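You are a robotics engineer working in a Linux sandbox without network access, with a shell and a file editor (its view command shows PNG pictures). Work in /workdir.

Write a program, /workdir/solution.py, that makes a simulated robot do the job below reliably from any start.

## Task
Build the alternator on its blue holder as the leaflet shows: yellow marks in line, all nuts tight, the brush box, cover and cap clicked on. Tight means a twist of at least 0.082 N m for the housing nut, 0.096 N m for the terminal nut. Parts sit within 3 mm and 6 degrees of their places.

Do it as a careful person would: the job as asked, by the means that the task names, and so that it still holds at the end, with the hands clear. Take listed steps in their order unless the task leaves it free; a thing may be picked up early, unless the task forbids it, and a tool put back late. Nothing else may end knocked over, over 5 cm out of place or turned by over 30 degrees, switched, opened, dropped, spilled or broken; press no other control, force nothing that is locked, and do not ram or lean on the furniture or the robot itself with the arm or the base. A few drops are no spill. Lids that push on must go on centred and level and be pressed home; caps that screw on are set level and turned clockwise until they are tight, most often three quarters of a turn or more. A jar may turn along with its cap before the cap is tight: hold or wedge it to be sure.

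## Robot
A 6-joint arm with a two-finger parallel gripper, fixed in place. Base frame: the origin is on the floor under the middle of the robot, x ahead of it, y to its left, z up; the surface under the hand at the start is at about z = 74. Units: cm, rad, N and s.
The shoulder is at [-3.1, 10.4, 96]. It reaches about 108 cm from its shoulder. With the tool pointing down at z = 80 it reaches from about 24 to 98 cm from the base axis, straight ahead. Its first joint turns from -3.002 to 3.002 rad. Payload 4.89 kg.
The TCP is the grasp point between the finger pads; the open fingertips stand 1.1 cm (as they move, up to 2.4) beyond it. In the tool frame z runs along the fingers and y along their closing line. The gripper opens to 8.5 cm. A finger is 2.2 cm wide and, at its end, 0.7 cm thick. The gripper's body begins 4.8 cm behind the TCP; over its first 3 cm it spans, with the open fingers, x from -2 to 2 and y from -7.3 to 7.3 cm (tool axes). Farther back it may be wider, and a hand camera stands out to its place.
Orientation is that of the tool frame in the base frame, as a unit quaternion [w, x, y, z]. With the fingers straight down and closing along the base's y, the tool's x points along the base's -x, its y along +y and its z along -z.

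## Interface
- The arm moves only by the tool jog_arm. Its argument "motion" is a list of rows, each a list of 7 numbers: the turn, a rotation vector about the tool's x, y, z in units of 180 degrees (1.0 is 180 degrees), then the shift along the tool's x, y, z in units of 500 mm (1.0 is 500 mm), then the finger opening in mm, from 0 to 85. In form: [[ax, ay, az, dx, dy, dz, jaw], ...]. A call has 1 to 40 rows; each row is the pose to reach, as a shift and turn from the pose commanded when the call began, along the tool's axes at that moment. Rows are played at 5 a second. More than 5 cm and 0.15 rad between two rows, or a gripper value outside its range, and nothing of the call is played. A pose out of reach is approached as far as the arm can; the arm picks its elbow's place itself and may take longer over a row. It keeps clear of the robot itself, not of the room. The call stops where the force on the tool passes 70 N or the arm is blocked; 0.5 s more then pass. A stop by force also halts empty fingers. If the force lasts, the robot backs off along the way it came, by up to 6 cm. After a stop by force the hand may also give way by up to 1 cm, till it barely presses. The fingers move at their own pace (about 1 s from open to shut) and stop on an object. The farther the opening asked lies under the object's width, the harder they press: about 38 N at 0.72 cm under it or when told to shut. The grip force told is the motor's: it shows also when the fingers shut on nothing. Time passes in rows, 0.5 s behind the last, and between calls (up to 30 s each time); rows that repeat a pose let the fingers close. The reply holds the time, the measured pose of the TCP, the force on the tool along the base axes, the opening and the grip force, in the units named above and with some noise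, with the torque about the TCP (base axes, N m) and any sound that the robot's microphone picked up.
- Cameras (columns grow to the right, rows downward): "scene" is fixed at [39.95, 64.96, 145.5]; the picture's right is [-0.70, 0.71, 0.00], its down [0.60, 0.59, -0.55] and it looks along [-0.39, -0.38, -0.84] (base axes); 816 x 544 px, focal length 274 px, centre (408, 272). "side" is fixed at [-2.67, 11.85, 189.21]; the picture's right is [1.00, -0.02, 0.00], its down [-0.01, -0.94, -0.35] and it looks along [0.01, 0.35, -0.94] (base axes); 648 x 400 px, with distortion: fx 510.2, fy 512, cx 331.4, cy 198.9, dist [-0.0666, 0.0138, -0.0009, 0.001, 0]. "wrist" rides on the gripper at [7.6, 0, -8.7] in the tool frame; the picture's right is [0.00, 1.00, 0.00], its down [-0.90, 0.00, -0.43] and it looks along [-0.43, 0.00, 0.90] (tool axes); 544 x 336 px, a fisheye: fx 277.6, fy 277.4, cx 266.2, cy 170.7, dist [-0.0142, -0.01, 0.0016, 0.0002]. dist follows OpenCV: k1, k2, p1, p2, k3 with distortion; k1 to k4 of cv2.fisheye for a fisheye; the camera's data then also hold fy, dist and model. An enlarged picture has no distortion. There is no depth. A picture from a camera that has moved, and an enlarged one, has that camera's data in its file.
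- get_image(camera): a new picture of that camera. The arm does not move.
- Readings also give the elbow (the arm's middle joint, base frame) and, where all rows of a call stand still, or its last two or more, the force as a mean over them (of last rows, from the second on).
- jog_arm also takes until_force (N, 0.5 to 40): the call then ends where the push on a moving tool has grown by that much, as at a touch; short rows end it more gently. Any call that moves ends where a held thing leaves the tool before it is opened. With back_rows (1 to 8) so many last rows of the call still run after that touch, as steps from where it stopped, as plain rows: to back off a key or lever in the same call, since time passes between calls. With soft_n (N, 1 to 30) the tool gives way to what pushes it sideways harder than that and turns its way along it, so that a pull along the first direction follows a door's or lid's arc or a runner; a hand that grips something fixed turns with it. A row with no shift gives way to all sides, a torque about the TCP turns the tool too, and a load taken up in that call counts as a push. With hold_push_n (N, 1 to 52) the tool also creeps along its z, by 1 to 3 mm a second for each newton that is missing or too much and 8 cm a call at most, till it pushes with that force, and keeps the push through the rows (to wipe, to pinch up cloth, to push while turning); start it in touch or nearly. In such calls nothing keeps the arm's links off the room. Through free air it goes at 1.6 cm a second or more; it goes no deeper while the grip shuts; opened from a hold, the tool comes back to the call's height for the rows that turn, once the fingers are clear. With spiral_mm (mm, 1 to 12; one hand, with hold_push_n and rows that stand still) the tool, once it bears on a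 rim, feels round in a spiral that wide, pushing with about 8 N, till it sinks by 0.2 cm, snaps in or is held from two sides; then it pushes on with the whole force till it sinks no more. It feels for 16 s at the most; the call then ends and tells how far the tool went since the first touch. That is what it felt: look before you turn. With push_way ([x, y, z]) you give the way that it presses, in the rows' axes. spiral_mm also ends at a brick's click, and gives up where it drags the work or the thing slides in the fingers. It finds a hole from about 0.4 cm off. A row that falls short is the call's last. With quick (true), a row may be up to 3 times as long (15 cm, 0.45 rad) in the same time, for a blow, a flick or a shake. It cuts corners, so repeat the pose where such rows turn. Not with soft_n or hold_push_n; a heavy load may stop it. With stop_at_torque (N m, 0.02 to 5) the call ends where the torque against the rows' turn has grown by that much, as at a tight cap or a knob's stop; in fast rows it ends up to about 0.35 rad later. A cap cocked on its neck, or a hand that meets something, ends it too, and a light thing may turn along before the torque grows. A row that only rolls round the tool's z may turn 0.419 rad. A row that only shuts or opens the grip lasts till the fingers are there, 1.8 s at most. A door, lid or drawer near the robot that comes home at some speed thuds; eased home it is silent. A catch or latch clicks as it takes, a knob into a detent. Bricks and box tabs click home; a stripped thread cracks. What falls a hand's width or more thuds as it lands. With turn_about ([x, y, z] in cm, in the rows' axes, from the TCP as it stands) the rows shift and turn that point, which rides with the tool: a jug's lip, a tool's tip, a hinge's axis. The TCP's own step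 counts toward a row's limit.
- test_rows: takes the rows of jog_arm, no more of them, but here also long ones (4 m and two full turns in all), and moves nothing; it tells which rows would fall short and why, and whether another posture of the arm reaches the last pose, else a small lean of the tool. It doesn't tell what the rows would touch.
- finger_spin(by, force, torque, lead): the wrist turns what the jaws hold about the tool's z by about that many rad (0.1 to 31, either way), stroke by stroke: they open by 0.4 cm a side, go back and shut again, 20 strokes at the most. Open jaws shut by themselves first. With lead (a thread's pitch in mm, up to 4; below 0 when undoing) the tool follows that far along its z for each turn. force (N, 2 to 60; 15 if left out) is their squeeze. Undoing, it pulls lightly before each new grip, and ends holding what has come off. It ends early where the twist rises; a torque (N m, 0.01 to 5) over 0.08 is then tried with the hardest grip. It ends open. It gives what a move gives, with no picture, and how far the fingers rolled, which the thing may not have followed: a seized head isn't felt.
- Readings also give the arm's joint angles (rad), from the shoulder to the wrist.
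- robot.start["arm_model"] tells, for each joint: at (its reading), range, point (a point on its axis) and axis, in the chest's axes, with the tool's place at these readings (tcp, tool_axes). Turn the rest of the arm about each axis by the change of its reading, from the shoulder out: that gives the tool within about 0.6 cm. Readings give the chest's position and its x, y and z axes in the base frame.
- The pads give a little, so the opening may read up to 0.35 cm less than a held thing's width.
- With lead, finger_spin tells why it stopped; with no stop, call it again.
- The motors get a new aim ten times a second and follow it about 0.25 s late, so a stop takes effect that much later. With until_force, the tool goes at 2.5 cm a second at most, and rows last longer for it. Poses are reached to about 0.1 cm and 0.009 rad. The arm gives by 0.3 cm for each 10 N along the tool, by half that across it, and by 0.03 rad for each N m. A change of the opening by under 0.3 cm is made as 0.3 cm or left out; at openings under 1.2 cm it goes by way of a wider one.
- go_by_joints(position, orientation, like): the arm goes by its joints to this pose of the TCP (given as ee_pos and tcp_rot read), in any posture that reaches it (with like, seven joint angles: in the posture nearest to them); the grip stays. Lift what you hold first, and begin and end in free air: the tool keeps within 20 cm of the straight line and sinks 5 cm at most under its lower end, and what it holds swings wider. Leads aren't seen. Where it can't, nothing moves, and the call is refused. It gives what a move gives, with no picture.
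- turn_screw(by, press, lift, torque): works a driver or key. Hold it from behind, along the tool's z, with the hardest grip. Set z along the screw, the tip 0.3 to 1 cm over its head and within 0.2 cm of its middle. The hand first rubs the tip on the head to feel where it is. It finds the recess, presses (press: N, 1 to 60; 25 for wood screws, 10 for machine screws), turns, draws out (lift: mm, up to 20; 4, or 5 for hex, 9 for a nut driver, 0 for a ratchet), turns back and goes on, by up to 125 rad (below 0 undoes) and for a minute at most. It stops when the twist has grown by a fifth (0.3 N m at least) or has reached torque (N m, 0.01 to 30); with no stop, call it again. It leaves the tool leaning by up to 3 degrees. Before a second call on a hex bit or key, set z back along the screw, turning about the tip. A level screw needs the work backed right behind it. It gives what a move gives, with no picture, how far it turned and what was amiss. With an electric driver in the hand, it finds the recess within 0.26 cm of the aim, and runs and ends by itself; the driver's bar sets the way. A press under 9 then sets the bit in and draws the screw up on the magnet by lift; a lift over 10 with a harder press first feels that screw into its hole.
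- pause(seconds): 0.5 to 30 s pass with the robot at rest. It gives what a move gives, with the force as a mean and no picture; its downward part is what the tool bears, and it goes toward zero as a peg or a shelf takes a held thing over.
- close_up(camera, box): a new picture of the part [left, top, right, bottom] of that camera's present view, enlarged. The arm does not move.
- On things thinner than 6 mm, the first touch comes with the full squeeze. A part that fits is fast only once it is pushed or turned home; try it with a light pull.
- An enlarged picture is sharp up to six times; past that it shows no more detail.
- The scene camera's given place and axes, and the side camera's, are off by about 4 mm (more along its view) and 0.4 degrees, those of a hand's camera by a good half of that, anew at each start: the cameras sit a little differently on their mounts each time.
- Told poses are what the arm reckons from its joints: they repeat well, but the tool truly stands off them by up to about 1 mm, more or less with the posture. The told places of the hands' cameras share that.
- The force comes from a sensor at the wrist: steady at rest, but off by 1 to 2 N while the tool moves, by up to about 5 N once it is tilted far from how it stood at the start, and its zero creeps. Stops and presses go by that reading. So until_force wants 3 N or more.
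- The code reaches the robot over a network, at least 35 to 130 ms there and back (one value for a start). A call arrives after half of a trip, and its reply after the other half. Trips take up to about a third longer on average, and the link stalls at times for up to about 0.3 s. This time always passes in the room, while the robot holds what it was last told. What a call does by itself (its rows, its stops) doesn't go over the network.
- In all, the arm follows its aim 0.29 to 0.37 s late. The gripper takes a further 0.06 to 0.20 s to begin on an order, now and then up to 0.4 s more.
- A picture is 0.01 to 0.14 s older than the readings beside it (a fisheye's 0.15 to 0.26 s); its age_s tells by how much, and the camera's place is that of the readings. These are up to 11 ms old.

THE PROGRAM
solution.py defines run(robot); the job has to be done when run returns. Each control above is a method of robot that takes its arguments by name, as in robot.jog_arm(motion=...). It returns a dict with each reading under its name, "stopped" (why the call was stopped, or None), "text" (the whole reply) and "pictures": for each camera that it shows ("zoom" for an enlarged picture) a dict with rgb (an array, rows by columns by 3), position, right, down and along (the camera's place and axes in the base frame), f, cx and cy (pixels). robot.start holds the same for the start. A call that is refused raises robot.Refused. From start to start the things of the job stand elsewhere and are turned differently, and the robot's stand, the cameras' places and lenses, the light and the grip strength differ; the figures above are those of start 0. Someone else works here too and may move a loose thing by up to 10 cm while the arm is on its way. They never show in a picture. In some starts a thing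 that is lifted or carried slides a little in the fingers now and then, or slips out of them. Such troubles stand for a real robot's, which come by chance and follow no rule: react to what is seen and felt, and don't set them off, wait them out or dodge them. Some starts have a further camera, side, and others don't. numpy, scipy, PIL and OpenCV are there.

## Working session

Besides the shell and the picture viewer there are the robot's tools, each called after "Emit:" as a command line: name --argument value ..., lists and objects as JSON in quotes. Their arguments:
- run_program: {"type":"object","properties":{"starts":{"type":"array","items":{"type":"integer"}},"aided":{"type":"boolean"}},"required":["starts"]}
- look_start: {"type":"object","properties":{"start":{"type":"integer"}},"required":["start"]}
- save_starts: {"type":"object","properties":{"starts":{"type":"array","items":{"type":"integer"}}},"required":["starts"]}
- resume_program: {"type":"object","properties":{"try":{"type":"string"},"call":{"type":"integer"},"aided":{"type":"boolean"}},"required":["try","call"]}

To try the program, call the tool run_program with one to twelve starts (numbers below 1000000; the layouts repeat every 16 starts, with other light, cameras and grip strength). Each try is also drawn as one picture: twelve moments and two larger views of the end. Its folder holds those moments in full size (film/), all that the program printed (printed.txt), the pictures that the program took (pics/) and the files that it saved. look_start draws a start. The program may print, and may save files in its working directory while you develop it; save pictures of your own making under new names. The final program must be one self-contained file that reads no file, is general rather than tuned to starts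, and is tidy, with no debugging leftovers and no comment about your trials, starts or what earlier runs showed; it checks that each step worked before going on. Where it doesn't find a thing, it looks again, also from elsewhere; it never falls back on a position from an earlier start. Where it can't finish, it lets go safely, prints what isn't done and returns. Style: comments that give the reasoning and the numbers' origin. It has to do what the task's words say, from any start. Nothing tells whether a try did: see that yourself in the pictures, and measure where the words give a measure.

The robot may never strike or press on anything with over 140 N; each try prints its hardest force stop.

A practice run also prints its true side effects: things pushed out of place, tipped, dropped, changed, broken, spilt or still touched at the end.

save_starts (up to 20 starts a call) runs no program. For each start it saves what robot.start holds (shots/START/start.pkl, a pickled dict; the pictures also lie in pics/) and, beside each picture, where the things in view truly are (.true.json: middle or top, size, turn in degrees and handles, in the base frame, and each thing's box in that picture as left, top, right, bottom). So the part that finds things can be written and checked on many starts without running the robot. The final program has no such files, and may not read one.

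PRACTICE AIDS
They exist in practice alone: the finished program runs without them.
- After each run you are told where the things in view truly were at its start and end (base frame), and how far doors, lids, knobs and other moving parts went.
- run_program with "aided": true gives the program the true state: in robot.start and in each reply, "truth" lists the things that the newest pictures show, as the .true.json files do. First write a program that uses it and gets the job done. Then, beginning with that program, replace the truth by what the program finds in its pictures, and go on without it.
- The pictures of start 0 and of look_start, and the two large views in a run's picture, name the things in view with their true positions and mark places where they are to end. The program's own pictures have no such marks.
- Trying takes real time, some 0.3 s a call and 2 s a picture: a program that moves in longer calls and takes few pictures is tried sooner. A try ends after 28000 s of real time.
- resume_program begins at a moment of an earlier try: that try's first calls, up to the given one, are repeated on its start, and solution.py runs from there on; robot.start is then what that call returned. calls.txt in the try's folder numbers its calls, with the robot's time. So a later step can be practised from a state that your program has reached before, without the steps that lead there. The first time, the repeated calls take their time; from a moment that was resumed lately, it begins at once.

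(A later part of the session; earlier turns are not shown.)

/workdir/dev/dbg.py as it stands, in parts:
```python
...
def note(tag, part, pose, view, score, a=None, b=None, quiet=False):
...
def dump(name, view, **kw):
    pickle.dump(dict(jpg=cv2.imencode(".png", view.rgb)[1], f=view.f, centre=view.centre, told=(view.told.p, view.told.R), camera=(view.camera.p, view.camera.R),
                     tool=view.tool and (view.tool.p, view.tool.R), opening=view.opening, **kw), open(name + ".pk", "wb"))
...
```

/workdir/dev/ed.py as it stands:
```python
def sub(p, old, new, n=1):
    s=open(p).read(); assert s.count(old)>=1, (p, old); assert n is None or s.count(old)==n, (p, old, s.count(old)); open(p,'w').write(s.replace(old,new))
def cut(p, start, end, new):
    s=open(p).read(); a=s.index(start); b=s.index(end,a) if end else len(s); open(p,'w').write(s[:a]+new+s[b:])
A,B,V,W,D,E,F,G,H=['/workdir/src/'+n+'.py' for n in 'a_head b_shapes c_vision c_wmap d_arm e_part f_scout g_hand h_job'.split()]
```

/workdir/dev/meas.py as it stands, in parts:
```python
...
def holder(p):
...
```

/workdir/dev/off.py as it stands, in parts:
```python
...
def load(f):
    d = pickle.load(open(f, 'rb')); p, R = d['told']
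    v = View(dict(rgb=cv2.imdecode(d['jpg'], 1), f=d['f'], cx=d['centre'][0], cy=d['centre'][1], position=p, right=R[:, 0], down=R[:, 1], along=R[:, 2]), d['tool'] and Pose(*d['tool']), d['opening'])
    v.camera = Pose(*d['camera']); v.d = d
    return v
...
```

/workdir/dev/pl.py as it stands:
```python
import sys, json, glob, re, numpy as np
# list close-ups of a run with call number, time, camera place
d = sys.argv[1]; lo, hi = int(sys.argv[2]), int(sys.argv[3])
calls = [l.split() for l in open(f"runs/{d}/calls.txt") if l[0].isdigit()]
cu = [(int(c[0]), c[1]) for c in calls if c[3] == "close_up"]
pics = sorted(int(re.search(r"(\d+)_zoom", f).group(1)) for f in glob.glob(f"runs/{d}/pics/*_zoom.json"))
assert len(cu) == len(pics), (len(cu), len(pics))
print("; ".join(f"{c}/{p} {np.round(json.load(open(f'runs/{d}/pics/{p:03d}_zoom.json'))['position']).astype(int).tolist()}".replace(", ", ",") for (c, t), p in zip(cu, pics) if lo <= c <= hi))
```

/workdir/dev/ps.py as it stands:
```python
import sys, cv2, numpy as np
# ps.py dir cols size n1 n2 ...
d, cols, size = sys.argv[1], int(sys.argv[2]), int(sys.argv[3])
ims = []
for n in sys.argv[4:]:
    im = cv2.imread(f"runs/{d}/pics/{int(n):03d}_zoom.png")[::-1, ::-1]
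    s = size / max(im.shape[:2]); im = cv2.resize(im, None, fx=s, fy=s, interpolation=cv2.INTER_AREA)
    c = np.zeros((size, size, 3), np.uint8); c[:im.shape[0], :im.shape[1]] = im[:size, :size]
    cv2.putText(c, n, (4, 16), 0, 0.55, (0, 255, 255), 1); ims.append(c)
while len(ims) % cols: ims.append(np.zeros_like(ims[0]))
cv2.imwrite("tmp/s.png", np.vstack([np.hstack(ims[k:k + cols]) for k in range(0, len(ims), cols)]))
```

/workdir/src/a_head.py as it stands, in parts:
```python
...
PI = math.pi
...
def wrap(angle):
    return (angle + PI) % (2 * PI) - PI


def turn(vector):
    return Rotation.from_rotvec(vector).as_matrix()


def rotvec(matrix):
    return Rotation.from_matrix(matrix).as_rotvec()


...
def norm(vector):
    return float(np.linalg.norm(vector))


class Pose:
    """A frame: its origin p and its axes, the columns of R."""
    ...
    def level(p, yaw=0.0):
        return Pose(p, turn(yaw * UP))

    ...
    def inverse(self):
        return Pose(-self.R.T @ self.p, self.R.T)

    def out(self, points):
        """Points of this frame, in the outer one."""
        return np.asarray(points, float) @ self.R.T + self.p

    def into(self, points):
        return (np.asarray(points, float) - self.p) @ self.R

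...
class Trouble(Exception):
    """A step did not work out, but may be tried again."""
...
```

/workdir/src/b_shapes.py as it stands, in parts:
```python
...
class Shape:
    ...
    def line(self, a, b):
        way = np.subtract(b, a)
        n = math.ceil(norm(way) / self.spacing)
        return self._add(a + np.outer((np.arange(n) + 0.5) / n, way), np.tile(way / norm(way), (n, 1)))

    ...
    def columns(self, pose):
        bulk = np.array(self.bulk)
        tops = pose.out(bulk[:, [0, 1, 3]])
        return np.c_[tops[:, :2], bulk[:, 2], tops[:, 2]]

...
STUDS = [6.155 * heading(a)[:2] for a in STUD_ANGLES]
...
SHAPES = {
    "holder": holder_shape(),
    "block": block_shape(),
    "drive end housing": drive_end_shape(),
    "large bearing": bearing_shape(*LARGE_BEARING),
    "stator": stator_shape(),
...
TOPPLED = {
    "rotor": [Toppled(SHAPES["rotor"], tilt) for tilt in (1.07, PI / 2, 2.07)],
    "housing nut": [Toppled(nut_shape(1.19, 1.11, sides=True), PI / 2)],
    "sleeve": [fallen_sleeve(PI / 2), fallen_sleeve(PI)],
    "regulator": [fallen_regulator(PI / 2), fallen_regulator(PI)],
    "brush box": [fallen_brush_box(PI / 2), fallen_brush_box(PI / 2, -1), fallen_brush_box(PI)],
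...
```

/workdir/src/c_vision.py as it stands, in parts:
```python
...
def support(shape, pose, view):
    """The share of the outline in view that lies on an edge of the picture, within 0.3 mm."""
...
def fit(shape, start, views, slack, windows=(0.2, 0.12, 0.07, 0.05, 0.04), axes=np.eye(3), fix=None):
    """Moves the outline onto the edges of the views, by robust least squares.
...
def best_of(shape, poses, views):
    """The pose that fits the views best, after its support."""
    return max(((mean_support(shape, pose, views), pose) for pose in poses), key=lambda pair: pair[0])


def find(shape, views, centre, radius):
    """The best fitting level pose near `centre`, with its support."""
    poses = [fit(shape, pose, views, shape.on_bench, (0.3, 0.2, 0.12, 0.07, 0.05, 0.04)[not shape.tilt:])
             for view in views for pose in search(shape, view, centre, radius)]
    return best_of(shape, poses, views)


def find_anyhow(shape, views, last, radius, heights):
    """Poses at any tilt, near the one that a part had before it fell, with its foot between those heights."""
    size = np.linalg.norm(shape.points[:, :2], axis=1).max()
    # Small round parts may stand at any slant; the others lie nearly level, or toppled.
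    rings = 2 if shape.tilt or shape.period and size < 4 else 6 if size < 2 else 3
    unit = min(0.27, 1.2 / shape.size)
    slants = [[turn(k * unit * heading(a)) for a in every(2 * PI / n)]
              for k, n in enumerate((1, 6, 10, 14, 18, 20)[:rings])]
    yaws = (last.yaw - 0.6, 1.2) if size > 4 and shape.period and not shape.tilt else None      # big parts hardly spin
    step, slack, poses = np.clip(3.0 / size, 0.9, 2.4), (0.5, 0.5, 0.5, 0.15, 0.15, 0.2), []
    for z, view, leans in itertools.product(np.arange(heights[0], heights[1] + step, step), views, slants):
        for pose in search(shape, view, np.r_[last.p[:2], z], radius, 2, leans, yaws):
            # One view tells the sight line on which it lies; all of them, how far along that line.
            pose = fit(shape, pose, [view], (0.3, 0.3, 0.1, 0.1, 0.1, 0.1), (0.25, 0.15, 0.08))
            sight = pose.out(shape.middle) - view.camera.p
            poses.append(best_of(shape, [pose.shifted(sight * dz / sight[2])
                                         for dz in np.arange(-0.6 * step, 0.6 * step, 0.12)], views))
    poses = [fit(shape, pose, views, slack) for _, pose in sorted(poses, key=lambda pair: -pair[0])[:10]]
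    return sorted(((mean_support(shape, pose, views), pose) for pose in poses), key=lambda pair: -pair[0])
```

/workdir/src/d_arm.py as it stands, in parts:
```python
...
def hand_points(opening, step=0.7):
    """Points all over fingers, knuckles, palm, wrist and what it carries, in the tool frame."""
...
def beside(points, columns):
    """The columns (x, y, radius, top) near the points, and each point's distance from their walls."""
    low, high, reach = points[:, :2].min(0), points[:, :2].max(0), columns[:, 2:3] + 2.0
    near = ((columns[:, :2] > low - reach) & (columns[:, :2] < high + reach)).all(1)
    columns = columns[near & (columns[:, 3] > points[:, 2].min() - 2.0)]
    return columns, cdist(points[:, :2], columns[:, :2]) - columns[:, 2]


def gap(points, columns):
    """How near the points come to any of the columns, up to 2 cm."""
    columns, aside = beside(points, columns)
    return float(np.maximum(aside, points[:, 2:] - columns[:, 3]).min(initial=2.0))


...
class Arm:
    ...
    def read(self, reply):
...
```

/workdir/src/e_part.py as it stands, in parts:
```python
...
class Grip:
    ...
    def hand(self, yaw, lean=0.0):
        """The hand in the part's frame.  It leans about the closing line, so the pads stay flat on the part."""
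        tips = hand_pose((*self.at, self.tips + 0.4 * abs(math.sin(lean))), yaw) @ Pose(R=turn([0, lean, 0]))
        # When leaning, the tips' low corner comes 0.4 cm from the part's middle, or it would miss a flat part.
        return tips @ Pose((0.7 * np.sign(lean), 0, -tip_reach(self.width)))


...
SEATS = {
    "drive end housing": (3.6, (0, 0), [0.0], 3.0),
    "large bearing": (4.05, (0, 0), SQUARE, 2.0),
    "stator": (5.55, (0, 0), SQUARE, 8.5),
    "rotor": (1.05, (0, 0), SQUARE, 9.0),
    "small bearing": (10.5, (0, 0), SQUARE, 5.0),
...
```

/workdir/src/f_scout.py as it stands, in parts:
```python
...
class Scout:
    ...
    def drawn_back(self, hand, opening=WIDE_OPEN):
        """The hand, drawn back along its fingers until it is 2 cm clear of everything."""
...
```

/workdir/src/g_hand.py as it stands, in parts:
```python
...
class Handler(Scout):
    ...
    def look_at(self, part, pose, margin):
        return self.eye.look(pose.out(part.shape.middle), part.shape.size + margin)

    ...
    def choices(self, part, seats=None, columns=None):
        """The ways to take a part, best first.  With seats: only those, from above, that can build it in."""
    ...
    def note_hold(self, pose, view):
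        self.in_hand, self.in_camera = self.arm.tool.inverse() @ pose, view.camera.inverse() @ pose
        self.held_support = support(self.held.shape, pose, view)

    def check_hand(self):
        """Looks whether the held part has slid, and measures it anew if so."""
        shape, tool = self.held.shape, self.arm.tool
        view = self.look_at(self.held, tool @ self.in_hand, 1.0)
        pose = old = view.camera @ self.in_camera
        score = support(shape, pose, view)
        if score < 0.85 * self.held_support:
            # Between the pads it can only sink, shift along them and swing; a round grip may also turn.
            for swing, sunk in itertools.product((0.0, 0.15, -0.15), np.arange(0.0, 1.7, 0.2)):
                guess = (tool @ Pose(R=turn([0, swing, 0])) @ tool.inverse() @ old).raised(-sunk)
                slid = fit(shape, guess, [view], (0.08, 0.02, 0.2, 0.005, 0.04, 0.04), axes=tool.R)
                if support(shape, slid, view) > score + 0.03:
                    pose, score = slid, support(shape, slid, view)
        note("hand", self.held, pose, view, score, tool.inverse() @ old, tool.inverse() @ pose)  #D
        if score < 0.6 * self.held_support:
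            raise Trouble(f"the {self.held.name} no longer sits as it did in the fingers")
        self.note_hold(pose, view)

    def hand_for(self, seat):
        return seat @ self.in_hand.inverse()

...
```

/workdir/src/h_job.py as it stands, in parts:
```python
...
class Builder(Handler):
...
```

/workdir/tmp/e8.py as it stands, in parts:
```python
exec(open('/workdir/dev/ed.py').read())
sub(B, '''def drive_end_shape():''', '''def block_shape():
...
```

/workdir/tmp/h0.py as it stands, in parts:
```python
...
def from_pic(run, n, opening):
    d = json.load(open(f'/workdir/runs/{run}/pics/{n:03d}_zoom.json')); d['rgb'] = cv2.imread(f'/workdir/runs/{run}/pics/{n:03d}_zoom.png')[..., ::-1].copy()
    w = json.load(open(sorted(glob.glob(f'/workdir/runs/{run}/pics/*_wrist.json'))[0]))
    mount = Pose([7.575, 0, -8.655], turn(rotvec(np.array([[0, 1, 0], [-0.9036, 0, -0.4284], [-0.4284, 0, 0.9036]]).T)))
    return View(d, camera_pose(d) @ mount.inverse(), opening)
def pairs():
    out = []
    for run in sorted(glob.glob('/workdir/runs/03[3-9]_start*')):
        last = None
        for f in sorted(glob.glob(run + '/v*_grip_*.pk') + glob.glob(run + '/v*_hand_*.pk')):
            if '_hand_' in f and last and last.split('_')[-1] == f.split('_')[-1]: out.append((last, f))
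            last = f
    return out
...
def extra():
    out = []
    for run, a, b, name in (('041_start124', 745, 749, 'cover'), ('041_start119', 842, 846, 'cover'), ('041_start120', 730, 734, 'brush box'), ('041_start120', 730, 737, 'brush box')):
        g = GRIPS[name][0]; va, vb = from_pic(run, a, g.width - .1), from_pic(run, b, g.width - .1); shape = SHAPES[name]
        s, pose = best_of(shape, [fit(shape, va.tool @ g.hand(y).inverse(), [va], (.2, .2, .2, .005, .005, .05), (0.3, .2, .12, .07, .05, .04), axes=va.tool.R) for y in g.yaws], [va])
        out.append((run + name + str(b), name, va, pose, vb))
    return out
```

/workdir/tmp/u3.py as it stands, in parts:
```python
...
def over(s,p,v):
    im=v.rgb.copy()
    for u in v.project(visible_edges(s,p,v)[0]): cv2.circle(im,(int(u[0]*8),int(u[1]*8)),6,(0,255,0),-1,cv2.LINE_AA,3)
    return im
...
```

```bash
cd /workdir && cat > tmp/h3.py <<'E'
exec(open('/workdir/tmp/h0.py').read())
np.set_printoptions(precision=2)
run='041_start127'
va,vb=from_pic(run,826,8.5),from_pic(run,829,8.5)
shape=TOPPLED['cap'][0]
s,pose=find(shape,[vb,va],np.array([37.5,58,74.]),4); print(s,pose.p,pose.yaw)
class R: pass
R.start=pickle.load(open('/workdir/shots/15/start.pkl','rb'))
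w=Builder(R); w.others=np.array([[0,0,1,74.]]); w.holder.pose=w.stack=Pose.level([45.45,48.95,74],-PI/4)
print('in holder',w.holder.pose.into(pose.p), wrap(pose.yaw+PI/4))
k=0
for p in w.parts:
    if p.name=='cap': p.pose,p.shape=pose,shape; cap=p; continue
    at=SEATS[p.name][1]
    if at is None: at=STUDS[k]; k+=1
    p.pose=w.stack@Pose.level((*at,SEATS[p.name][0])); p.built=True
w.arm.tool=vb.tool
print('tool',vb.tool.p,vb.tool.R[:,2])
cs=w.choices(cap)
for c in cs[:8]:
    pts=hand_points(c.wide); P=c.hand.out(pts); cols=w.columns(but=cap)
    cc,aside=beside(P,cols); g=np.maximum(aside,P[:,2:]-cc[:,3]); i,j=np.unravel_index(g.argmin(),g.shape)
    print(c.lean,bool(c.tipping),'z',c.hand.R[:,2],'x',c.hand.R[:,0],'gap',round(g.min(),2),pts[i],w.holder.pose.into([*cc[j,:2],cc[j,3]]),'low',round(P[:,2].min()-74,2), 'over gap', round(gap(c.over.out(pts),cols),2))
    st=w.drawn_back(c.over,c.wide); print('   stage back',round(norm(st.p-c.over.p),1),[round(gap(q.out(pts),cols),2) for q in w.arm.line(st,c.over,1.0)])
E
python3 tmp/h3.py
```

```text
0.5306934714317322 [36.35 55.48 73.98] 2.366845576513035
in holder [-11.05  -1.81  -0.02] -3.1309415672691028
tool [34.29 57.82 84.93] [-0.  0. -1.]
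0.8 False z [ 0.51 -0.5  -0.7 ] x [ 0.5  -0.49  0.72] gap 0.73 [0.55 1.55 2.36] [-8.7  -3.52  1.  ] low 0.19 over gap 1.48
   stage back 3.0 [2.0, 2.0, 2.0, 1.48]
0.6 False z [ 0.4  -0.39 -0.83] x [ 0.59 -0.58  0.56] gap 0.44 [1.1  2.35 2.36] [-8.7 -4.7  1. ] low 0.2 over gap 1.32
   stage back 3.0 [2.0, 2.0, 1.88, 1.32]
0.95 False z [ 0.58 -0.57 -0.58] x [ 0.42 -0.41  0.81] gap 0.88 [0.55 1.55 2.36] [-8.7  -3.52  1.  ] low 0.18 over gap 1.52
   stage back 3.0 [2.0, 2.0, 1.52]
-0.6 False z [ 0.4  -0.39 -0.83] x [-0.59  0.58 -0.56] gap 0.44 [-1.1  -2.35  2.36] [-8.7 -4.7  1. ] low 0.2 over gap 1.32
   stage back 3.0 [2.0, 2.0, 1.88, 1.32]
```

```bash
cd /workdir && cat > solution.py <<'E'
import cv2, numpy as np
def run(robot):
    s = robot.start
    print({k: v for k, v in s.items() if k in ("ee_pos", "tcp_rot", "ft_force", "grip_width", "stopped", "joint angles", "elbow")})
    print(s["text"][:900])
    for cam in ("scene", "wrist"):
        robot.get_image(camera=cam)
    robot.close_up(camera="scene", box=[300, 150, 520, 380])
    try: robot.get_image(camera="side")
    except Exception as e: print(e)
E
```

```text
(no output)
```

Emit:
resume_program --try "041_start127" --call 772 --aided true

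```text
start 127: the program ran to its end; ended at 1383 s after 4 calls; force stops 0; side effects: none; picture: runs/042_start127/film.png
truly, at the start (base frame, cm): drive end housing middle [36.4, 42.1, 78.9], turned -46.0 degrees; large bearing middle [46.1, 8.1, 74.5], turned -145.0 degrees; wound stator middle [19.0, 71.6, 76.2], turned 81.0 degrees; small rotor middle [20.4, 48.3, 80.9], turned 77.0 degrees; small bearing middle [50.6, 28.3, 74.4], turned -115.0 degrees; bearing sleeve middle [62.1, 41.3, 74.5], turned -43.0 degrees; slip ring housing middle [34.9, 84.8, 79.0], turned 13.0 degrees; small rectifier middle [40.6, 17.8, 75.0], turned 174.0 degrees; blue regulator middle [70.6, 12.1, 75.0], turned -83.0 degrees; terminal bush middle [59.6, -1.1, 75.2], turned -19.0 degrees; housing nut middle [67.4, 42.8, 74.5], turned 123.0 degrees; housing nut middle [56.3, 50.4, 74.5], turned 118.0 degrees; housing nut middle [68.0, 28.9, 74.5], turned -6.0 degrees; housing nut middle [68.5, 18.9, 74.5], turned -54.0 degrees; brush box middle [86.0, 54.5, 75.0], turned 13.0 degrees; end cover middle [78.7, 28.1, 76.3], turned -49.0 degrees
truly, at the end (base frame, cm): drive end housing middle [45.6, 48.8, 82.5], turned -45.0 degrees; wound stator middle [45.4, 49.0, 81.8], turned 51.0 degrees; small rotor middle [45.5, 48.9, 81.9], turned 61.0 degrees; slip ring housing middle [45.5, 49.0, 87.5], turned -45.0 degrees; small rectifier middle [46.4, 50.0, 87.1], turned -45.0 degrees; blue regulator middle [42.9, 46.5, 87.1], turned -45.0 degrees; terminal bush middle [46.9, 45.6, 89.2], turned 35.0 degrees; housing nut middle [39.3, 49.7, 86.6], turned -147.0 degrees; housing nut middle [45.4, 55.1, 86.6], turned 80.0 degrees; housing nut middle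 [46.2, 42.9, 86.6], turned -4.0 degrees; brush box middle [45.0, 48.5, 88.2], turned -44.0 degrees; end cover middle [45.5, 49.0, 88.4], turned -45.0 degrees; terminal nut middle [46.9, 45.7, 90.9], turned -163.0 degrees; terminal cap middle [36.1, 55.4, 74.8], turned -135.0 degrees; wooden rotor block middle [39.7, 68.0, 76.2], turned -45.0 degrees; alternator leaflet middle [62.6, 68.1, 87.3], turned -44.0 degrees
{'stopped': "stopped in row 11: the force on the tool changed by as much as was asked; the commanded pose now lies on the row's line, as far along as the tool got", 'ee_pos': [33.56, 57.73, 76.73], 'tcp_rot': [0.074, 0.716, -0.482, 0.5], 'ft_force': [-0.1, -0.9, 1.0], 'grip_width': 2.72, 'joint angles': [1.222, 0.949, 0.0, 1.365, 1.721, 2.51, -0.428], 'elbow': [17.21, 32.71, 120.72]}
time: 1382.6
ee_pos: [33.56, 57.73, 76.73]
tcp_rot: [0.074, 0.716, -0.482, 0.5]
ft_force: [-0.1, -0.9, 1.0]
wrist_torque: [0.03, 0.07, 0.07]
grip_width: 2.72
finger_force: 0.0
joint angles: [1.222, 0.949, 0.0, 1.365, 1.721, 2.51, -0.428]
elbow: [17.21, 32.71, 120.72]
joints allow a turn about the tool's z of: [3.491, -2.618]
chest position: [0.0, -0.0, 95.99]
chest axes: [[1.0, -0.0001, 0.0], [0.0001, 1.0, 0.0], [0.0, 0.0, 1.0]]
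stopped in row 11: the force on the tool changed by as much as was asked; the commanded pose now lies on the row's line, as far along as the tool got
```

```bash
cd /workdir; ls runs/042_start127/pics | tail -12; python3 - <<'E'
import cv2, glob, numpy as np
fs=sorted(glob.glob('/workdir/runs/042_start127/pics/*.png'))[-4:]
ims=[cv2.imread(f) for f in fs]; print(fs,[i.shape for i in ims])
ims=[cv2.resize(i,(int(i.shape[1]*450/i.shape[0]),450)) for i in ims]
W=max(ims[0].shape[1]+ims[1].shape[1],ims[2].shape[1]+ims[3].shape[1]); out=np.zeros((900,W,3),np.uint8)
for k in (0,1):
    r=np.hstack(ims[2*k:2*k+2]); out[450*k:450*k+450,:r.shape[1]]=r
cv2.imwrite('/workdir/tmp/s.png',out)
E
```

```text
835_scene.json
835_scene.png
836_wrist.json
836_wrist.png
837_zoom.json
837_zoom.png
838_side.json
838_side.png
['/workdir/runs/042_start127/pics/835_scene.png', '/workdir/runs/042_start127/pics/836_wrist.png', '/workdir/runs/042_start127/pics/837_zoom.png', '/workdir/runs/042_start127/pics/838_side.png'] [(544, 816, 3), (336, 544, 3), (544, 816, 3), (400, 648, 3)]
```

View /workdir/tmp/s.png

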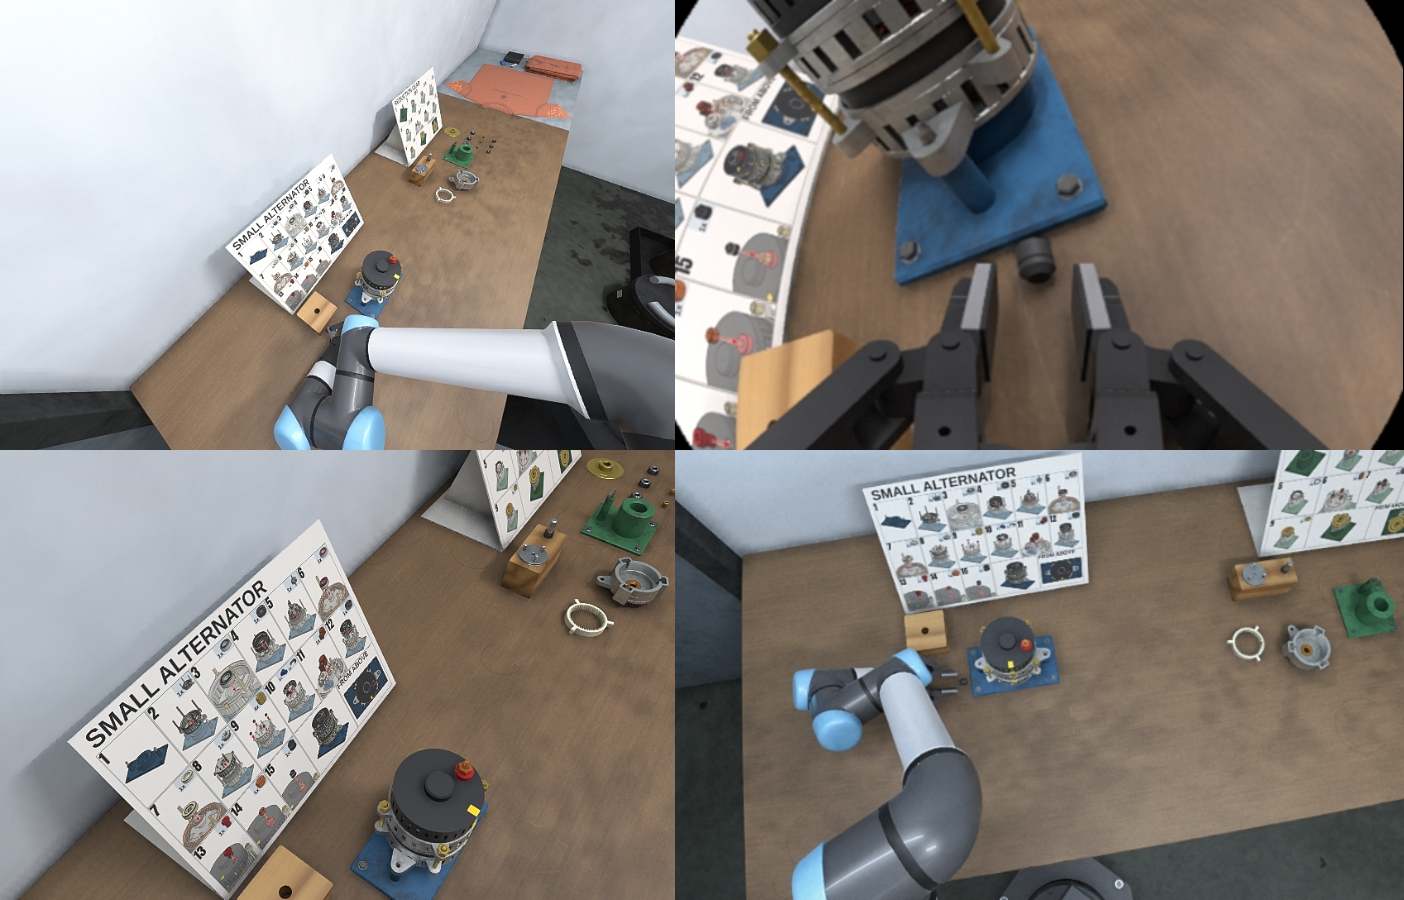

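```bash
cd /workdir && cat > solution.py <<'E'
import cv2, numpy as np
from scipy.spatial.transform import Rotation
np.set_printoptions(suppress=True, precision=2)
def run(robot):
    def rd():
        r = robot.pause(seconds=0.7); return r, np.array(r.get("mean force", r["ft_force"])), np.array(r["wrist_torque"])
    robot.jog_arm(motion=[[0, 0, 0, 0, 0, -0.6 / 50, 30]])
    r, F0, T0 = rd()
    for k in range(5):
        robot.jog_arm(motion=[[0, 0, 0, 0, 0, (0.6 if k == 0 else 0.2) / 50, 30]])
        r, F, T = rd(); F = F - F0; T = T - T0
        w, x, y, z = r["tcp_rot"]; R = Rotation.from_quat([x, y, z, w]).as_matrix()
        p = 100 * np.cross(F, T) / (F @ F + 1e-9)
        print(r["ee_pos"], F, T, "line point (base off)", p, "tool", R.T @ p, "dir tool", R.T @ F / np.linalg.norm(F))
        if np.linalg.norm(F) > 15: break
E
```

```text
(no output)
```

Emit:
resume_program --try "041_start127" --call 772 --aided true

```text
start 127: the program ran to its end; ended at 1396 s after 12 calls; force stops 0; side effects: none; picture: runs/043_start127/film.png
truly, at the start (base frame, cm): drive end housing middle [36.4, 42.1, 78.9], turned -46.0 degrees; large bearing middle [46.1, 8.1, 74.5], turned -145.0 degrees; wound stator middle [19.0, 71.6, 76.2], turned 81.0 degrees; small rotor middle [20.4, 48.3, 80.9], turned 77.0 degrees; small bearing middle [50.6, 28.3, 74.4], turned -115.0 degrees; bearing sleeve middle [62.1, 41.3, 74.5], turned -43.0 degrees; slip ring housing middle [34.9, 84.8, 79.0], turned 13.0 degrees; small rectifier middle [40.6, 17.8, 75.0], turned 174.0 degrees; blue regulator middle [70.6, 12.1, 75.0], turned -83.0 degrees; terminal bush middle [59.6, -1.1, 75.2], turned -19.0 degrees; housing nut middle [67.4, 42.8, 74.5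], turned 123.0 degrees; housing nut middle [56.3, 50.4, 74.5], turned 118.0 degrees; housing nut middle [68.0, 28.9, 74.5], turned -6.0 degrees; housing nut middle [68.5, 18.9, 74.5], turned -54.0 degrees; brush box middle [86.0, 54.5, 75.0], turned 13.0 degrees; end cover middle [78.7, 28.1, 76.3], turned -49.0 degrees
truly, at the end (base frame, cm): drive end housing middle [45.6, 48.8, 82.5], turned -45.0 degrees; wound stator middle [45.4, 49.0, 81.8], turned 51.0 degrees; small rotor middle [45.5, 48.9, 81.9], turned 61.0 degrees; slip ring housing middle [45.5, 49.0, 87.5], turned -45.0 degrees; small rectifier middle [46.4, 50.0, 87.1], turned -45.0 degrees; blue regulator middle [42.9, 46.5, 87.1], turned -45.0 degrees; terminal bush middle [46.9, 45.6, 89.2], turned 35.0 degrees; housing nut middle [39.3, 49.7, 86.6], turned -147.0 degrees; housing nut middle [45.4, 55.1, 86.6], turned 80.0 degrees; housing nut middle [46.2, 42.9, 86.6], turned -4.0 degrees; brush box middle [45.0, 48.5, 88.2], turned -44.0 degrees; end cover middle [45.5, 49.0, 88.4], turned -45.0 degrees; terminal nut middle [46.9, 45.7, 90.9], turned -163.0 degrees; terminal cap middle [36.1, 55.4, 74.8], turned -135.0 degrees; wooden rotor block middle [39.7, 68.0, 76.2], turned -45.0 degrees; alternator leaflet middle [62.6, 68.1, 87.3], turned -44.0 degrees
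[33.56, 57.74, 76.73] [-0.53  0.47  3.01] [-0.19 -0.02 -0.09] line point (base off) [ 0.19 -6.48  1.04] tool [4.82 2.86 3.42] dir tool [ 0.67 -0.31 -0.68]
[33.63, 57.71, 76.74] [-3.46  1.81  5.7 ] [-0.11  0.05 -0.05] line point (base off) [-0.79 -1.68  0.05] tool [1.05 1.46 0.45] dir tool [ 0.47 -0.06 -0.88]
[33.67, 57.57, 76.69] [-4.35  2.1   7.45] [-0.07  0.09 -0.02] line point (base off) [-0.9  -0.77 -0.31] tool [0.2  1.21 0.03] dir tool [ 0.5  -0.06 -0.87]
[33.76, 57.55, 76.7] [-5.38  1.9   8.52] [-0.15  0.06 -0.02] line point (base off) [-0.52 -1.32 -0.04] tool [0.76 1.1  0.46] dir tool [ 0.52 -0.   -0.85]
[33.94, 57.41, 76.62] [-5.78  1.28 10.23] [-0.13  0.19 -0.11] line point (base off) [-1.49 -1.41 -0.67] tool [0.28 2.13 0.2 ] dir tool [ 0.6 -0.  -0.8]
```

```bash
cd /workdir
cat > tmp/e1.py <<'E'
exec(open('/workdir/dev/ed.py').read())
sub(V, '''def find_anyhow(''', '''def find_held(shape, old, view, expected):
    """Like `find`, for a part in the fingers that had the pose `old` and the support `expected`."""
    # Slides of up to 0.5 cm along the pads and 0.15 rad have been seen; a heavy part may sink farther.
    turns = [(0, swing, 0) for swing in (0, 0.12, -0.12)]
    turns += [(0, 0, spin) for spin in (0.07, -0.07, 0.14, -0.14) if shape.period]
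    tool, best = view.tool, (support(shape, old, view), old)
    # A turn about its own axis hardly spoils a round part's outline, so turns are always tried.
    for shifts in ([(0, 0, 0)], itertools.product((0, 0.3, -0.3), [0], np.arange(-0.6, 1.7, 0.2))):
        guesses = [tool @ Pose(p, turn(r)) @ tool.inverse() @ old for p, r in itertools.product(shifts, turns)]
        score, pose = best_of(shape, [fit(shape, guess, [view], (0.1, 0.02, 0.2, 0.005, 0.04, 0.05), axes=tool.R)
                                      for guess in guesses], [view])
        if score > best[0] + 0.04:
            best = score, pose
        if best[0] > 0.93 * expected:
            break
    return best


def find_anyhow(''')
cut(G, '''    def check_hand(self):''', '''    def hand_for(''', '''    def check_hand(self):
        """Looks whether the held part has slid, and measures it anew.  Tells whether it had."""
        view = self.look_at(self.held, self.arm.tool @ self.in_hand, 1.0)
        old = view.camera @ self.in_camera
        score, pose = find_held(self.held.shape, old, view, self.held_support)
        note("hand", self.held, pose, view, score, view.tool.inverse() @ old, view.tool.inverse() @ pose)  #D
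        if score < 0.6 * self.held_support:
            raise Trouble(f"the {self.held.name} no longer sits as it did in the fingers")
        self.note_hold(pose, view)
        return pose is not old

''')
E
python3 tmp/e1.py; cat > tmp/h4.py <<'E'
exec(open('/workdir/tmp/h0.py').read())
np.set_printoptions(precision=3); cv2.setNumThreads(1)
part_k=int(sys.argv[1]); out=[]
def cases():
    for n,(a,b) in enumerate(pairs()):
        if n%2==part_k:
            va,vb=load(a),load(b); yield b.split('/')[3][:12]+' '+b.split('/')[4][1:5], vb.d['part'], va, Pose(*va.d['pose']), vb
    if part_k: yield from extra()
for tag,name,va,pose,vb in cases():
    shape=SHAPES[name]; tool=vb.tool
    if pose.tilt>0.3 or tool.R[2,2]>-0.9: continue
    old=vb.camera@va.camera.inverse()@pose
    hs,so=support(shape,pose,va),support(shape,old,vb)
    if hs<0.4: continue
    t=time.time(); s,p=find_held(shape,old,vb,hs)
    m=tool.inverse()@p@old.inverse()@tool
    out.append((tag,name,hs,so,s,m.p,rotvec(m.R),time.time()-t,p is not old))
pickle.dump(out,open(f'/workdir/tmp/h4_{part_k}.pk','wb'))
E
export OMP_NUM_THREADS=1 OPENBLAS_NUM_THREADS=1; time (python3 tmp/h4.py 0 & python3 tmp/h4.py 1; wait); cat > tmp/h5.py <<'E'
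import pickle, numpy as np
np.set_printoptions(suppress=True, precision=2, linewidth=200)
r=sum([pickle.load(open(f'/workdir/tmp/h4_{k}.pk','rb')) for k in (0,1)],[]); print(len(r), max(e[7] for e in r), sum(e[8] for e in r))
for tag,name,hs,so,s,d,rv,t,ch in sorted(r,key=lambda e:e[1]):
    if ch and name not in('stator','rotor') and (so>0.6*hs): print(tag[:18],name[:10],f'held {hs:.2f} old {so:.2f} new {s:.2f}',d,rv)
E
python3 tmp/h5.py
```

```text
480 3.033348321914673 148
033_start41 0634 brush box held 0.84 old 0.85 new 0.94 [-0.02  0.    0.06] [ 0.   -0.02  0.01]
033_start45 0753 brush box held 0.83 old 0.88 new 0.95 [-0.03 -0.    0.08] [-0.   -0.02  0.  ]
033_start46 0582 brush box held 0.90 old 0.86 new 0.94 [-0.02  0.    0.06] [-0.   -0.02  0.01]
034_start44 0653 brush box held 0.95 old 0.89 new 0.93 [-0.02 -0.01  0.06] [ 0.   -0.02  0.  ]
039_start100 0641 brush box held 0.86 old 0.88 new 0.93 [-0.01 -0.    0.04] [-0.   -0.01  0.  ]
039_start101 0632 brush box held 0.82 old 0.87 new 0.92 [-0.03 -0.01  0.06] [-0.   -0.01  0.  ]
039_start102 0749 brush box held 0.94 old 0.84 new 0.96 [-0.03  0.    0.08] [-0.   -0.02  0.01]
039_start103 0578 brush box held 0.97 old 0.84 new 0.93 [-0.04 -0.01  0.08] [-0.   -0.01 -0.  ]
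039_start104 0712 brush box held 0.92 old 0.83 new 0.93 [-0.02  0.    0.07] [-0.   -0.02  0.  ]
039_start105 0075 brush box held 0.67 old 0.53 new 0.87 [-0.05  0.01  0.08] [-0.   -0.02  0.13]
033_start41 0615 brush box held 0.88 old 0.85 new 0.97 [-0.04 -0.01  0.1 ] [ 0.   -0.02 -0.  ]
033_start41 0637 brush box held 0.85 old 0.89 new 0.95 [-0.02 -0.01  0.05] [-0.   -0.02  0.  ]
033_start43 0700 brush box held 0.89 old 0.82 new 0.95 [-0.03  0.01  0.08] [-0.   -0.02  0.01]
034_start33 0617 brush box held 0.89 old 0.87 new 0.93 [-0.03  0.    0.09] [-0.   -0.02  0.  ]
034_start36 0772 brush box held 0.89 old 0.87 new 0.94 [-0.02 -0.01  0.06] [-0.   -0.02 -0.  ]
034_start38 0627 brush box held 0.87 old 0.84 new 0.93 [-0.02 -0.    0.07] [ 0.   -0.02  0.01]
034_start40 0586 brush box held 0.94 old 0.85 new 0.92 [-0.04  0.    0.09] [-0.   -0.02  0.  ]
034_start47 0634 brush box held 0.96 old 0.87 new 0.98 [-0.02  0.01  0.06] [-0.   -0.02  0.01]
039_start100 0638 brush box held 0.88 old 0.86 new 0.93 [-0.01 -0.    0.05] [-0.   -0.02  0.01]
039_start101 0629 brush box held 0.92 old 0.82 new 0.93 [-0.04 -0.01  0.09] [-0.   -0.02  0.01]
039_start105 0635 brush box held 0.97 old 0.80 new 0.92 [-0.03 -0.    0.08] [ 0.   -0.02 -0.  ]
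039_start106 0619 brush box held 0.84 old 0.80 new 0.93 [-0.01 -0.    0.04] [ 0.   -0.02  0.01]
039_start107 0701 brush box held 0.90 old 0.86 new 0.96 [-0.03 -0.    0.08] [-0.   -0.02  0.  ]
033_start41 0695 bush held 0.93 old 0.88 new 0.93 [-0.03  0.    0.07] [ 0.   -0.01 -0.  ]
039_start105 0693 bush held 0.94 old 0.86 new 0.95 [-0.05 -0.    0.1 ] [ 0.   -0.01  0.  ]
033_start41 0793 cap held 0.91 old 0.92 new 0.96 [-0.04  0.    0.08] [ 0.   -0.02  0.  ]
033_start45 0888 cap held 0.87 old 0.84 new 0.92 [-0.06  0.    0.13] [ 0.   -0.02 -0.  ]
034_start32 0918 cap held 0.88 old 0.86 new 0.95 [-0.06 -0.    0.14] [-0.   -0.03 -0.  ]
034_start38 0763 cap held 0.92 old 0.89 new 0.96 [-0.04  0.    0.09] [-0.   -0.02 -0.  ]
034_start47 0066 cap held 0.94 old 0.83 new 0.95 [-0.03  0.    0.08] [-0.   -0.02 -0.  ]
039_start100 0781 cap held 0.92 old 0.85 new 0.94 [-0.05 -0.    0.12] [-0.   -0.03 -0.  ]
039_start102 0883 cap held 0.88 old 0.87 new 0.96 [-0.05 -0.    0.11] [ 0.   -0.02  0.  ]
039_start104 0851 cap held 0.92 old 0.84 new 0.91 [-0.05 -0.    0.12] [-0.   -0.02 -0.  ]
039_start105 0796 cap held 0.86 old 0.83 new 0.94 [-0.05 -0.    0.11] [-0.   -0.02  0.  ]
039_start106 0790 cap held 0.87 old 0.86 new 0.95 [-0.04 -0.    0.09] [ 0.   -0.02  0.  ]
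033_start43 0836 cap held 0.90 old 0.86 new 0.96 [-0.03  0.    0.06] [-0.   -0.02 -0.  ]
034_start32 0923 cap held 0.86 old 0.85 new 0.94 [-0.05  0.    0.13] [-0.   -0.03 -0.  ]
034_start33 0752 cap held 0.90 old 0.90 new 0.96 [-0.04 -0.    0.09] [-0.   -0.02 -0.  ]
034_start36 0914 cap held 0.92 old 0.86 new 0.94 [-0.03  0.    0.07] [-0.   -0.02  0.  ]
034_start47 0773 cap held 0.83 old 0.82 new 0.94 [-0.05  0.    0.12] [ 0.   -0.03  0.  ]
039_start103 0733 cap held 0.80 old 0.74 new 0.87 [-0.05  0.    0.09] [ 0.   -0.02  0.  ]
034_start38 0651 cover held 0.89 old 0.62 new 0.86 [-0.03  0.    0.11] [-0.    0.01  0.01]
041_start124cover7 cover held 0.91 old 0.79 new 0.93 [-0.03  0.01  0.01] [ 0.   -0.    0.07]
041_start119cover8 cover held 0.87 old 0.76 new 0.92 [ 0.02 -0.01 -0.  ] [0.   0.   0.07]
039_start100 0089 housing nu held 0.96 old 0.93 new 0.98 [-0.01  0.    0.04] [ 0.    0.   -0.01]
033_start45 0327 housing nu held 0.90 old 0.89 new 0.94 [ 0.05  0.   -0.13] [ 0.    0.01 -0.  ]
034_start40 0243 housing nu held 0.97 old 0.87 new 0.92 [-0.01  0.01  0.02] [ 0.   -0.   -0.01]
034_start47 0290 housing nu held 1.00 old 0.93 new 0.97 [ 0.02 -0.   -0.02] [-0.   -0.   -0.04]
038_start55 0467 housing nu held 0.87 old 0.87 new 0.92 [-0.06  0.03  0.01] [0.   0.02 0.05]
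038_start55 0548 housing nu held 0.67 old 0.65 new 0.69 [-0.03  0.01 -0.  ] [ 0.    0.02 -0.  ]
039_start102 0339 housing nu held 0.98 old 0.91 new 0.96 [ 0.02  0.   -0.04] [ 0.    0.   -0.02]
039_start105 0307 housing nu held 0.99 old 0.91 new 0.97 [-0.07  0.    0.05] [-0.    0.01 -0.06]
033_start41 0581 rectifier held 0.83 old 0.71 new 0.80 [-0.01 -0.   -0.  ] [ 0.    0.01 -0.  ]
038_start59 0824 rectifier held 0.89 old 0.83 new 0.87 [-0.03  0.    0.02] [0. 0. 0.]
033_start45 0707 regulator held 0.91 old 0.75 new 0.86 [ 0.06 -0.01 -0.09] [0.   0.01 0.01]
034_start33 0066 regulator held 0.85 old 0.80 new 0.85 [0.   0.   0.01] [ 0. -0.  0.]
038_start59 0716 regulator held 0.70 old 0.77 new 0.85 [ 0.1  -0.   -0.01] [ 0.   -0.14  0.  ]
039_start101 0579 regulator held 0.43 old 0.43 new 0.74 [-0.1   0.    0.18] [ 0.    0.11 -0.  ]
039_start106 0569 regulator held 0.94 old 0.77 new 0.88 [ 0.09 -0.   -0.13] [-0.    0.01  0.01]
038_start59 0306 sleeve held 0.74 old 0.56 new 0.70 [-0.05 -0.   -0.02] [-0.    0.02 -0.  ]
038_start59 0366 sleeve held 0.75 old 0.64 new 0.70 [-0.04  0.   -0.01] [ 0.    0.01 -0.  ]
033_start45 0189 small bear held 0.97 old 0.90 new 0.96 [ 0.03 -0.   -0.07] [ 0.    0.02 -0.  ]
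038_start55 0303 small bear held 0.68 old 0.83 new 0.94 [-0.03 -0.02  0.1 ] [-0.   -0.02  0.  ]
034_start36 0856 terminal n held 0.98 old 0.93 new 0.98 [-0.04  0.01  0.02] [0.   0.01 0.02]
034_start38 0707 terminal n held 0.98 old 0.93 new 0.97 [-0.03  0.    0.01] [-0.    0.01  0.  ]
039_start100 0725 terminal n held 0.97 old 0.93 new 0.97 [-0.02  0.01  0.01] [0.   0.01 0.02]
real	0m37.670s
user	1m11.017s
sys	0m0.616s
```

```bash
cd /workdir && cat > tmp/e2.py <<'E'
exec(open('/workdir/dev/ed.py').read())
cut(V, '''def find_held(''', '''def find_anyhow(''', '''def fit_held(shape, pose, view):
    """Between the pads a part can shift along them, swing, and turn about the fingers' axis."""
    return fit(shape, pose, [view], (0.1, 0.02, 0.2, 0.005, 0.04, 0.05), axes=view.tool.R)


def find_held(shape, old, view, expected):
    """Like `find`, for a part in the fingers that had the pose `old` and the support `expected`."""
    # It may slide by 0.5 cm and 0.15 rad any way; a heavy part may sink farther.
    turns = [(0, swing, 0) for swing in (0, 0.12, -0.12)]
    turns += [(0, 0, spin) for spin in (0.07, -0.07, 0.14, -0.14) if shape.period]
    tool, best = view.tool, (support(shape, old, view), old)
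    # A turn about its own axis hardly spoils the cover's outline, so turns are always tried.
    for shifts in ([(0, 0, 0)], itertools.product((0, 0.3, -0.3), [0], np.arange(-0.6, 1.7, 0.2))):
        guesses = [tool @ Pose(p, turn(r)) @ tool.inverse() @ old for p, r in itertools.product(shifts, turns)]
        score, pose = best_of(shape, [fit_held(shape, guess, view) for guess in guesses], [view])
        if score > best[0] + 0.06:
            best = score, pose
        if best[0] > 0.9 * expected:
            break
    return best


''')
sub('/workdir/tmp/h4.py', "    old=vb.camera", "    pose=fit_held(shape,pose,va)\n    old=vb.camera")
E
python3 tmp/e2.py; export OMP_NUM_THREADS=1 OPENBLAS_NUM_THREADS=1; (python3 tmp/h4.py 0 & python3 tmp/h4.py 1; wait); sed -i 's/ and (so>0.6\*hs)//' tmp/h5.py; python3 tmp/h5.py
```

```text
480 3.0894052982330322 85
039_start105 0075 brush box held 0.73 old 0.65 new 0.90 [0.08 0.02 0.05] [-0.   -0.04  0.13]
034_start32 0749 brush box held 0.95 old 0.34 new 0.89 [-0.01 -0.   -0.2 ] [ 0.   -0.01 -0.  ]
041_start120brush  brush box held 0.90 old 0.27 new 0.95 [ 0.05  0.01 -0.46] [-0.   -0.01  0.  ]
041_start120brush  brush box held 0.90 old 0.27 new 0.92 [ 0.05  0.01 -0.47] [-0. -0.  0.]
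039_start106 0675 bush held 0.91 old 0.23 new 0.92 [-0.   -0.   -0.33] [-0.  0.  0.]
034_start32 0918 cap held 0.88 old 0.88 new 0.95 [-0.06 -0.    0.13] [-0.   -0.03 -0.  ]
034_start47 0066 cap held 0.94 old 0.83 new 0.95 [-0.05  0.    0.1 ] [-0.   -0.02 -0.  ]
039_start100 0781 cap held 0.91 old 0.81 new 0.95 [-0.05 -0.    0.14] [-0.   -0.03 -0.  ]
034_start40 0728 cap held 0.85 old 0.43 new 0.93 [-0.02 -0.    0.18] [ 0.   -0.02  0.  ]
034_start38 0651 cover held 0.89 old 0.62 new 0.86 [-0.02  0.    0.1 ] [-0.    0.01  0.01]
041_start124cover7 cover held 0.91 old 0.79 new 0.93 [-0.02  0.01  0.01] [ 0.   -0.    0.07]
041_start119cover8 cover held 0.87 old 0.75 new 0.92 [ 0.02 -0.01  0.01] [-0.   -0.    0.07]
034_start38 0103 drive end  held 0.90 old 0.37 new 0.88 [-0.03 -0.    0.42] [0.   0.   0.01]
034_start40 0282 housing nu held 0.98 old 0.34 new 0.96 [ 0.01 -0.   -0.14] [ 0.    0.   -0.01]
034_start33 0337 housing nu held 0.99 old 0.37 new 0.96 [ 0.    0.01 -0.11] [ 0.   -0.   -0.02]
034_start33 0398 housing nu held 1.00 old 0.33 new 1.00 [ 0.01  0.   -0.12] [-0.   -0.01  0.01]
039_start100 0381 housing nu held 0.98 old 0.30 new 0.95 [0.04 0.   0.06] [ 0.   -0.01  0.05]
039_start104 0284 housing nu held 0.99 old 0.18 new 0.99 [ 0.02  0.   -0.21] [-0.   -0.   -0.05]
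039_start105 0307 housing nu held 0.99 old 0.91 new 0.97 [-0.03  0.    0.  ] [-0.    0.01 -0.06]
033_start41 0581 rectifier held 0.84 old 0.73 new 0.80 [-0.01 -0.   -0.01] [ 0.    0.01 -0.  ]
034_start32 0725 rectifier held 0.83 old 0.44 new 0.80 [-0.12 -0.01  0.06] [-0.    0.04 -0.01]
034_start47 0590 rectifier held 0.89 old 0.40 new 0.90 [ 0.31 -0.01  0.03] [ 0.   -0.15  0.01]
033_start45 0707 regulator held 0.91 old 0.77 new 0.85 [ 0.06 -0.   -0.09] [0.   0.   0.01]
038_start59 0705 regulator held 0.98 old 0.46 new 0.85 [-0.2   0.    0.29] [-0.    0.12  0.  ]
038_start59 0716 regulator held 0.73 old 0.75 new 0.85 [ 0.13 -0.   -0.05] [-0.   -0.13 -0.  ]
039_start100 0592 regulator held 0.86 old 0.48 new 0.89 [ 0.07 -0.    0.04] [-0.   -0.05  0.01]
039_start106 0569 regulator held 0.94 old 0.78 new 0.88 [ 0.1  -0.   -0.14] [-0.    0.01  0.01]
038_start59 0325 sleeve held 0.72 old 0.34 new 0.75 [-0.02  0.   -0.17] [ 0.    0.01 -0.  ]
038_start59 0385 sleeve held 0.70 old 0.37 new 0.76 [-0.03 -0.   -0.08] [ 0.  0. -0.]
034_start32 0355 sleeve held 0.92 old 0.87 new 0.95 [-0.03  0.   -0.11] [ 0.    0.04 -0.  ]
039_start102 0277 slip ring  held 0.85 old 0.27 new 0.88 [-0.02  0.01  0.69] [0.   0.01 0.01]
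039_start104 0220 slip ring  held 0.86 old 0.22 new 0.89 [-0.04  0.    0.68] [-0.    0.    0.01]
038_start55 0303 small bear held 0.66 old 0.85 new 0.94 [-0.04 -0.02  0.11] [ 0.   -0.02  0.01]
```

```bash
cd /workdir && cat > tmp/e3.py <<'E'
exec(open('/workdir/dev/ed.py').read())
cut(V, '''    # It may slide by 0.5 cm and''', '''        score, pose = best_of(shape, [fit_held''', '''    # It may slide by 0.5 cm and 0.15 rad any way; a heavy part may sink farther.
    spins = [(0, 0, spin) for spin in (0.0, 0.07, -0.07, 0.14, -0.14) if shape.period or not spin]
    shifts = [(x, 0, z) for x in (0.0, 0.3, -0.3) for z in np.arange(-0.6, 1.7, 0.2)]
    tool, best = view.tool, (support(shape, old, view), old)
    # A turn about its own axis hardly spoils the cover's outline, so such turns are always tried.
    for slides in (([(0, 0, 0)], spins), (shifts, spins + [(0, 0.12, 0), (0, -0.12, 0)])):
        guesses = [tool @ Pose(p, turn(r)) @ tool.inverse() @ old for p, r in itertools.product(*slides)]
''')
E
python3 tmp/e3.py; export OMP_NUM_THREADS=1 OPENBLAS_NUM_THREADS=1; (python3 tmp/h4.py 0 & python3 tmp/h4.py 1; wait); python3 tmp/h5.py | grep -v "old 0.[1-4]"
```

```text
480 2.9812848567962646 83
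039_start105 0075 brush box held 0.73 old 0.65 new 0.90 [0.08 0.02 0.05] [-0.   -0.04  0.13]
034_start32 0918 cap held 0.88 old 0.88 new 0.95 [-0.05 -0.    0.11] [-0.   -0.02 -0.  ]
034_start47 0066 cap held 0.94 old 0.83 new 0.95 [-0.05  0.    0.1 ] [-0.   -0.02 -0.  ]
039_start100 0781 cap held 0.91 old 0.81 new 0.95 [-0.03 -0.    0.09] [-0.   -0.02 -0.  ]
034_start38 0651 cover held 0.89 old 0.62 new 0.86 [-0.02  0.    0.1 ] [-0.    0.01  0.01]
041_start124cover7 cover held 0.91 old 0.79 new 0.93 [-0.02  0.01  0.01] [ 0.   -0.    0.07]
041_start119cover8 cover held 0.87 old 0.75 new 0.92 [ 0.02 -0.01  0.01] [-0.   -0.    0.07]
039_start105 0307 housing nu held 0.99 old 0.91 new 0.97 [-0.03  0.    0.  ] [-0.    0.01 -0.06]
033_start41 0581 rectifier held 0.84 old 0.73 new 0.80 [-0.01 -0.   -0.01] [ 0.    0.01 -0.  ]
033_start45 0707 regulator held 0.91 old 0.77 new 0.85 [ 0.06 -0.   -0.09] [0.   0.   0.01]
039_start106 0569 regulator held 0.94 old 0.78 new 0.88 [ 0.1  -0.   -0.14] [-0.    0.01  0.01]
038_start55 0303 small bear held 0.66 old 0.85 new 0.94 [-0.04 -0.02  0.11] [ 0.   -0.02  0.01]
```

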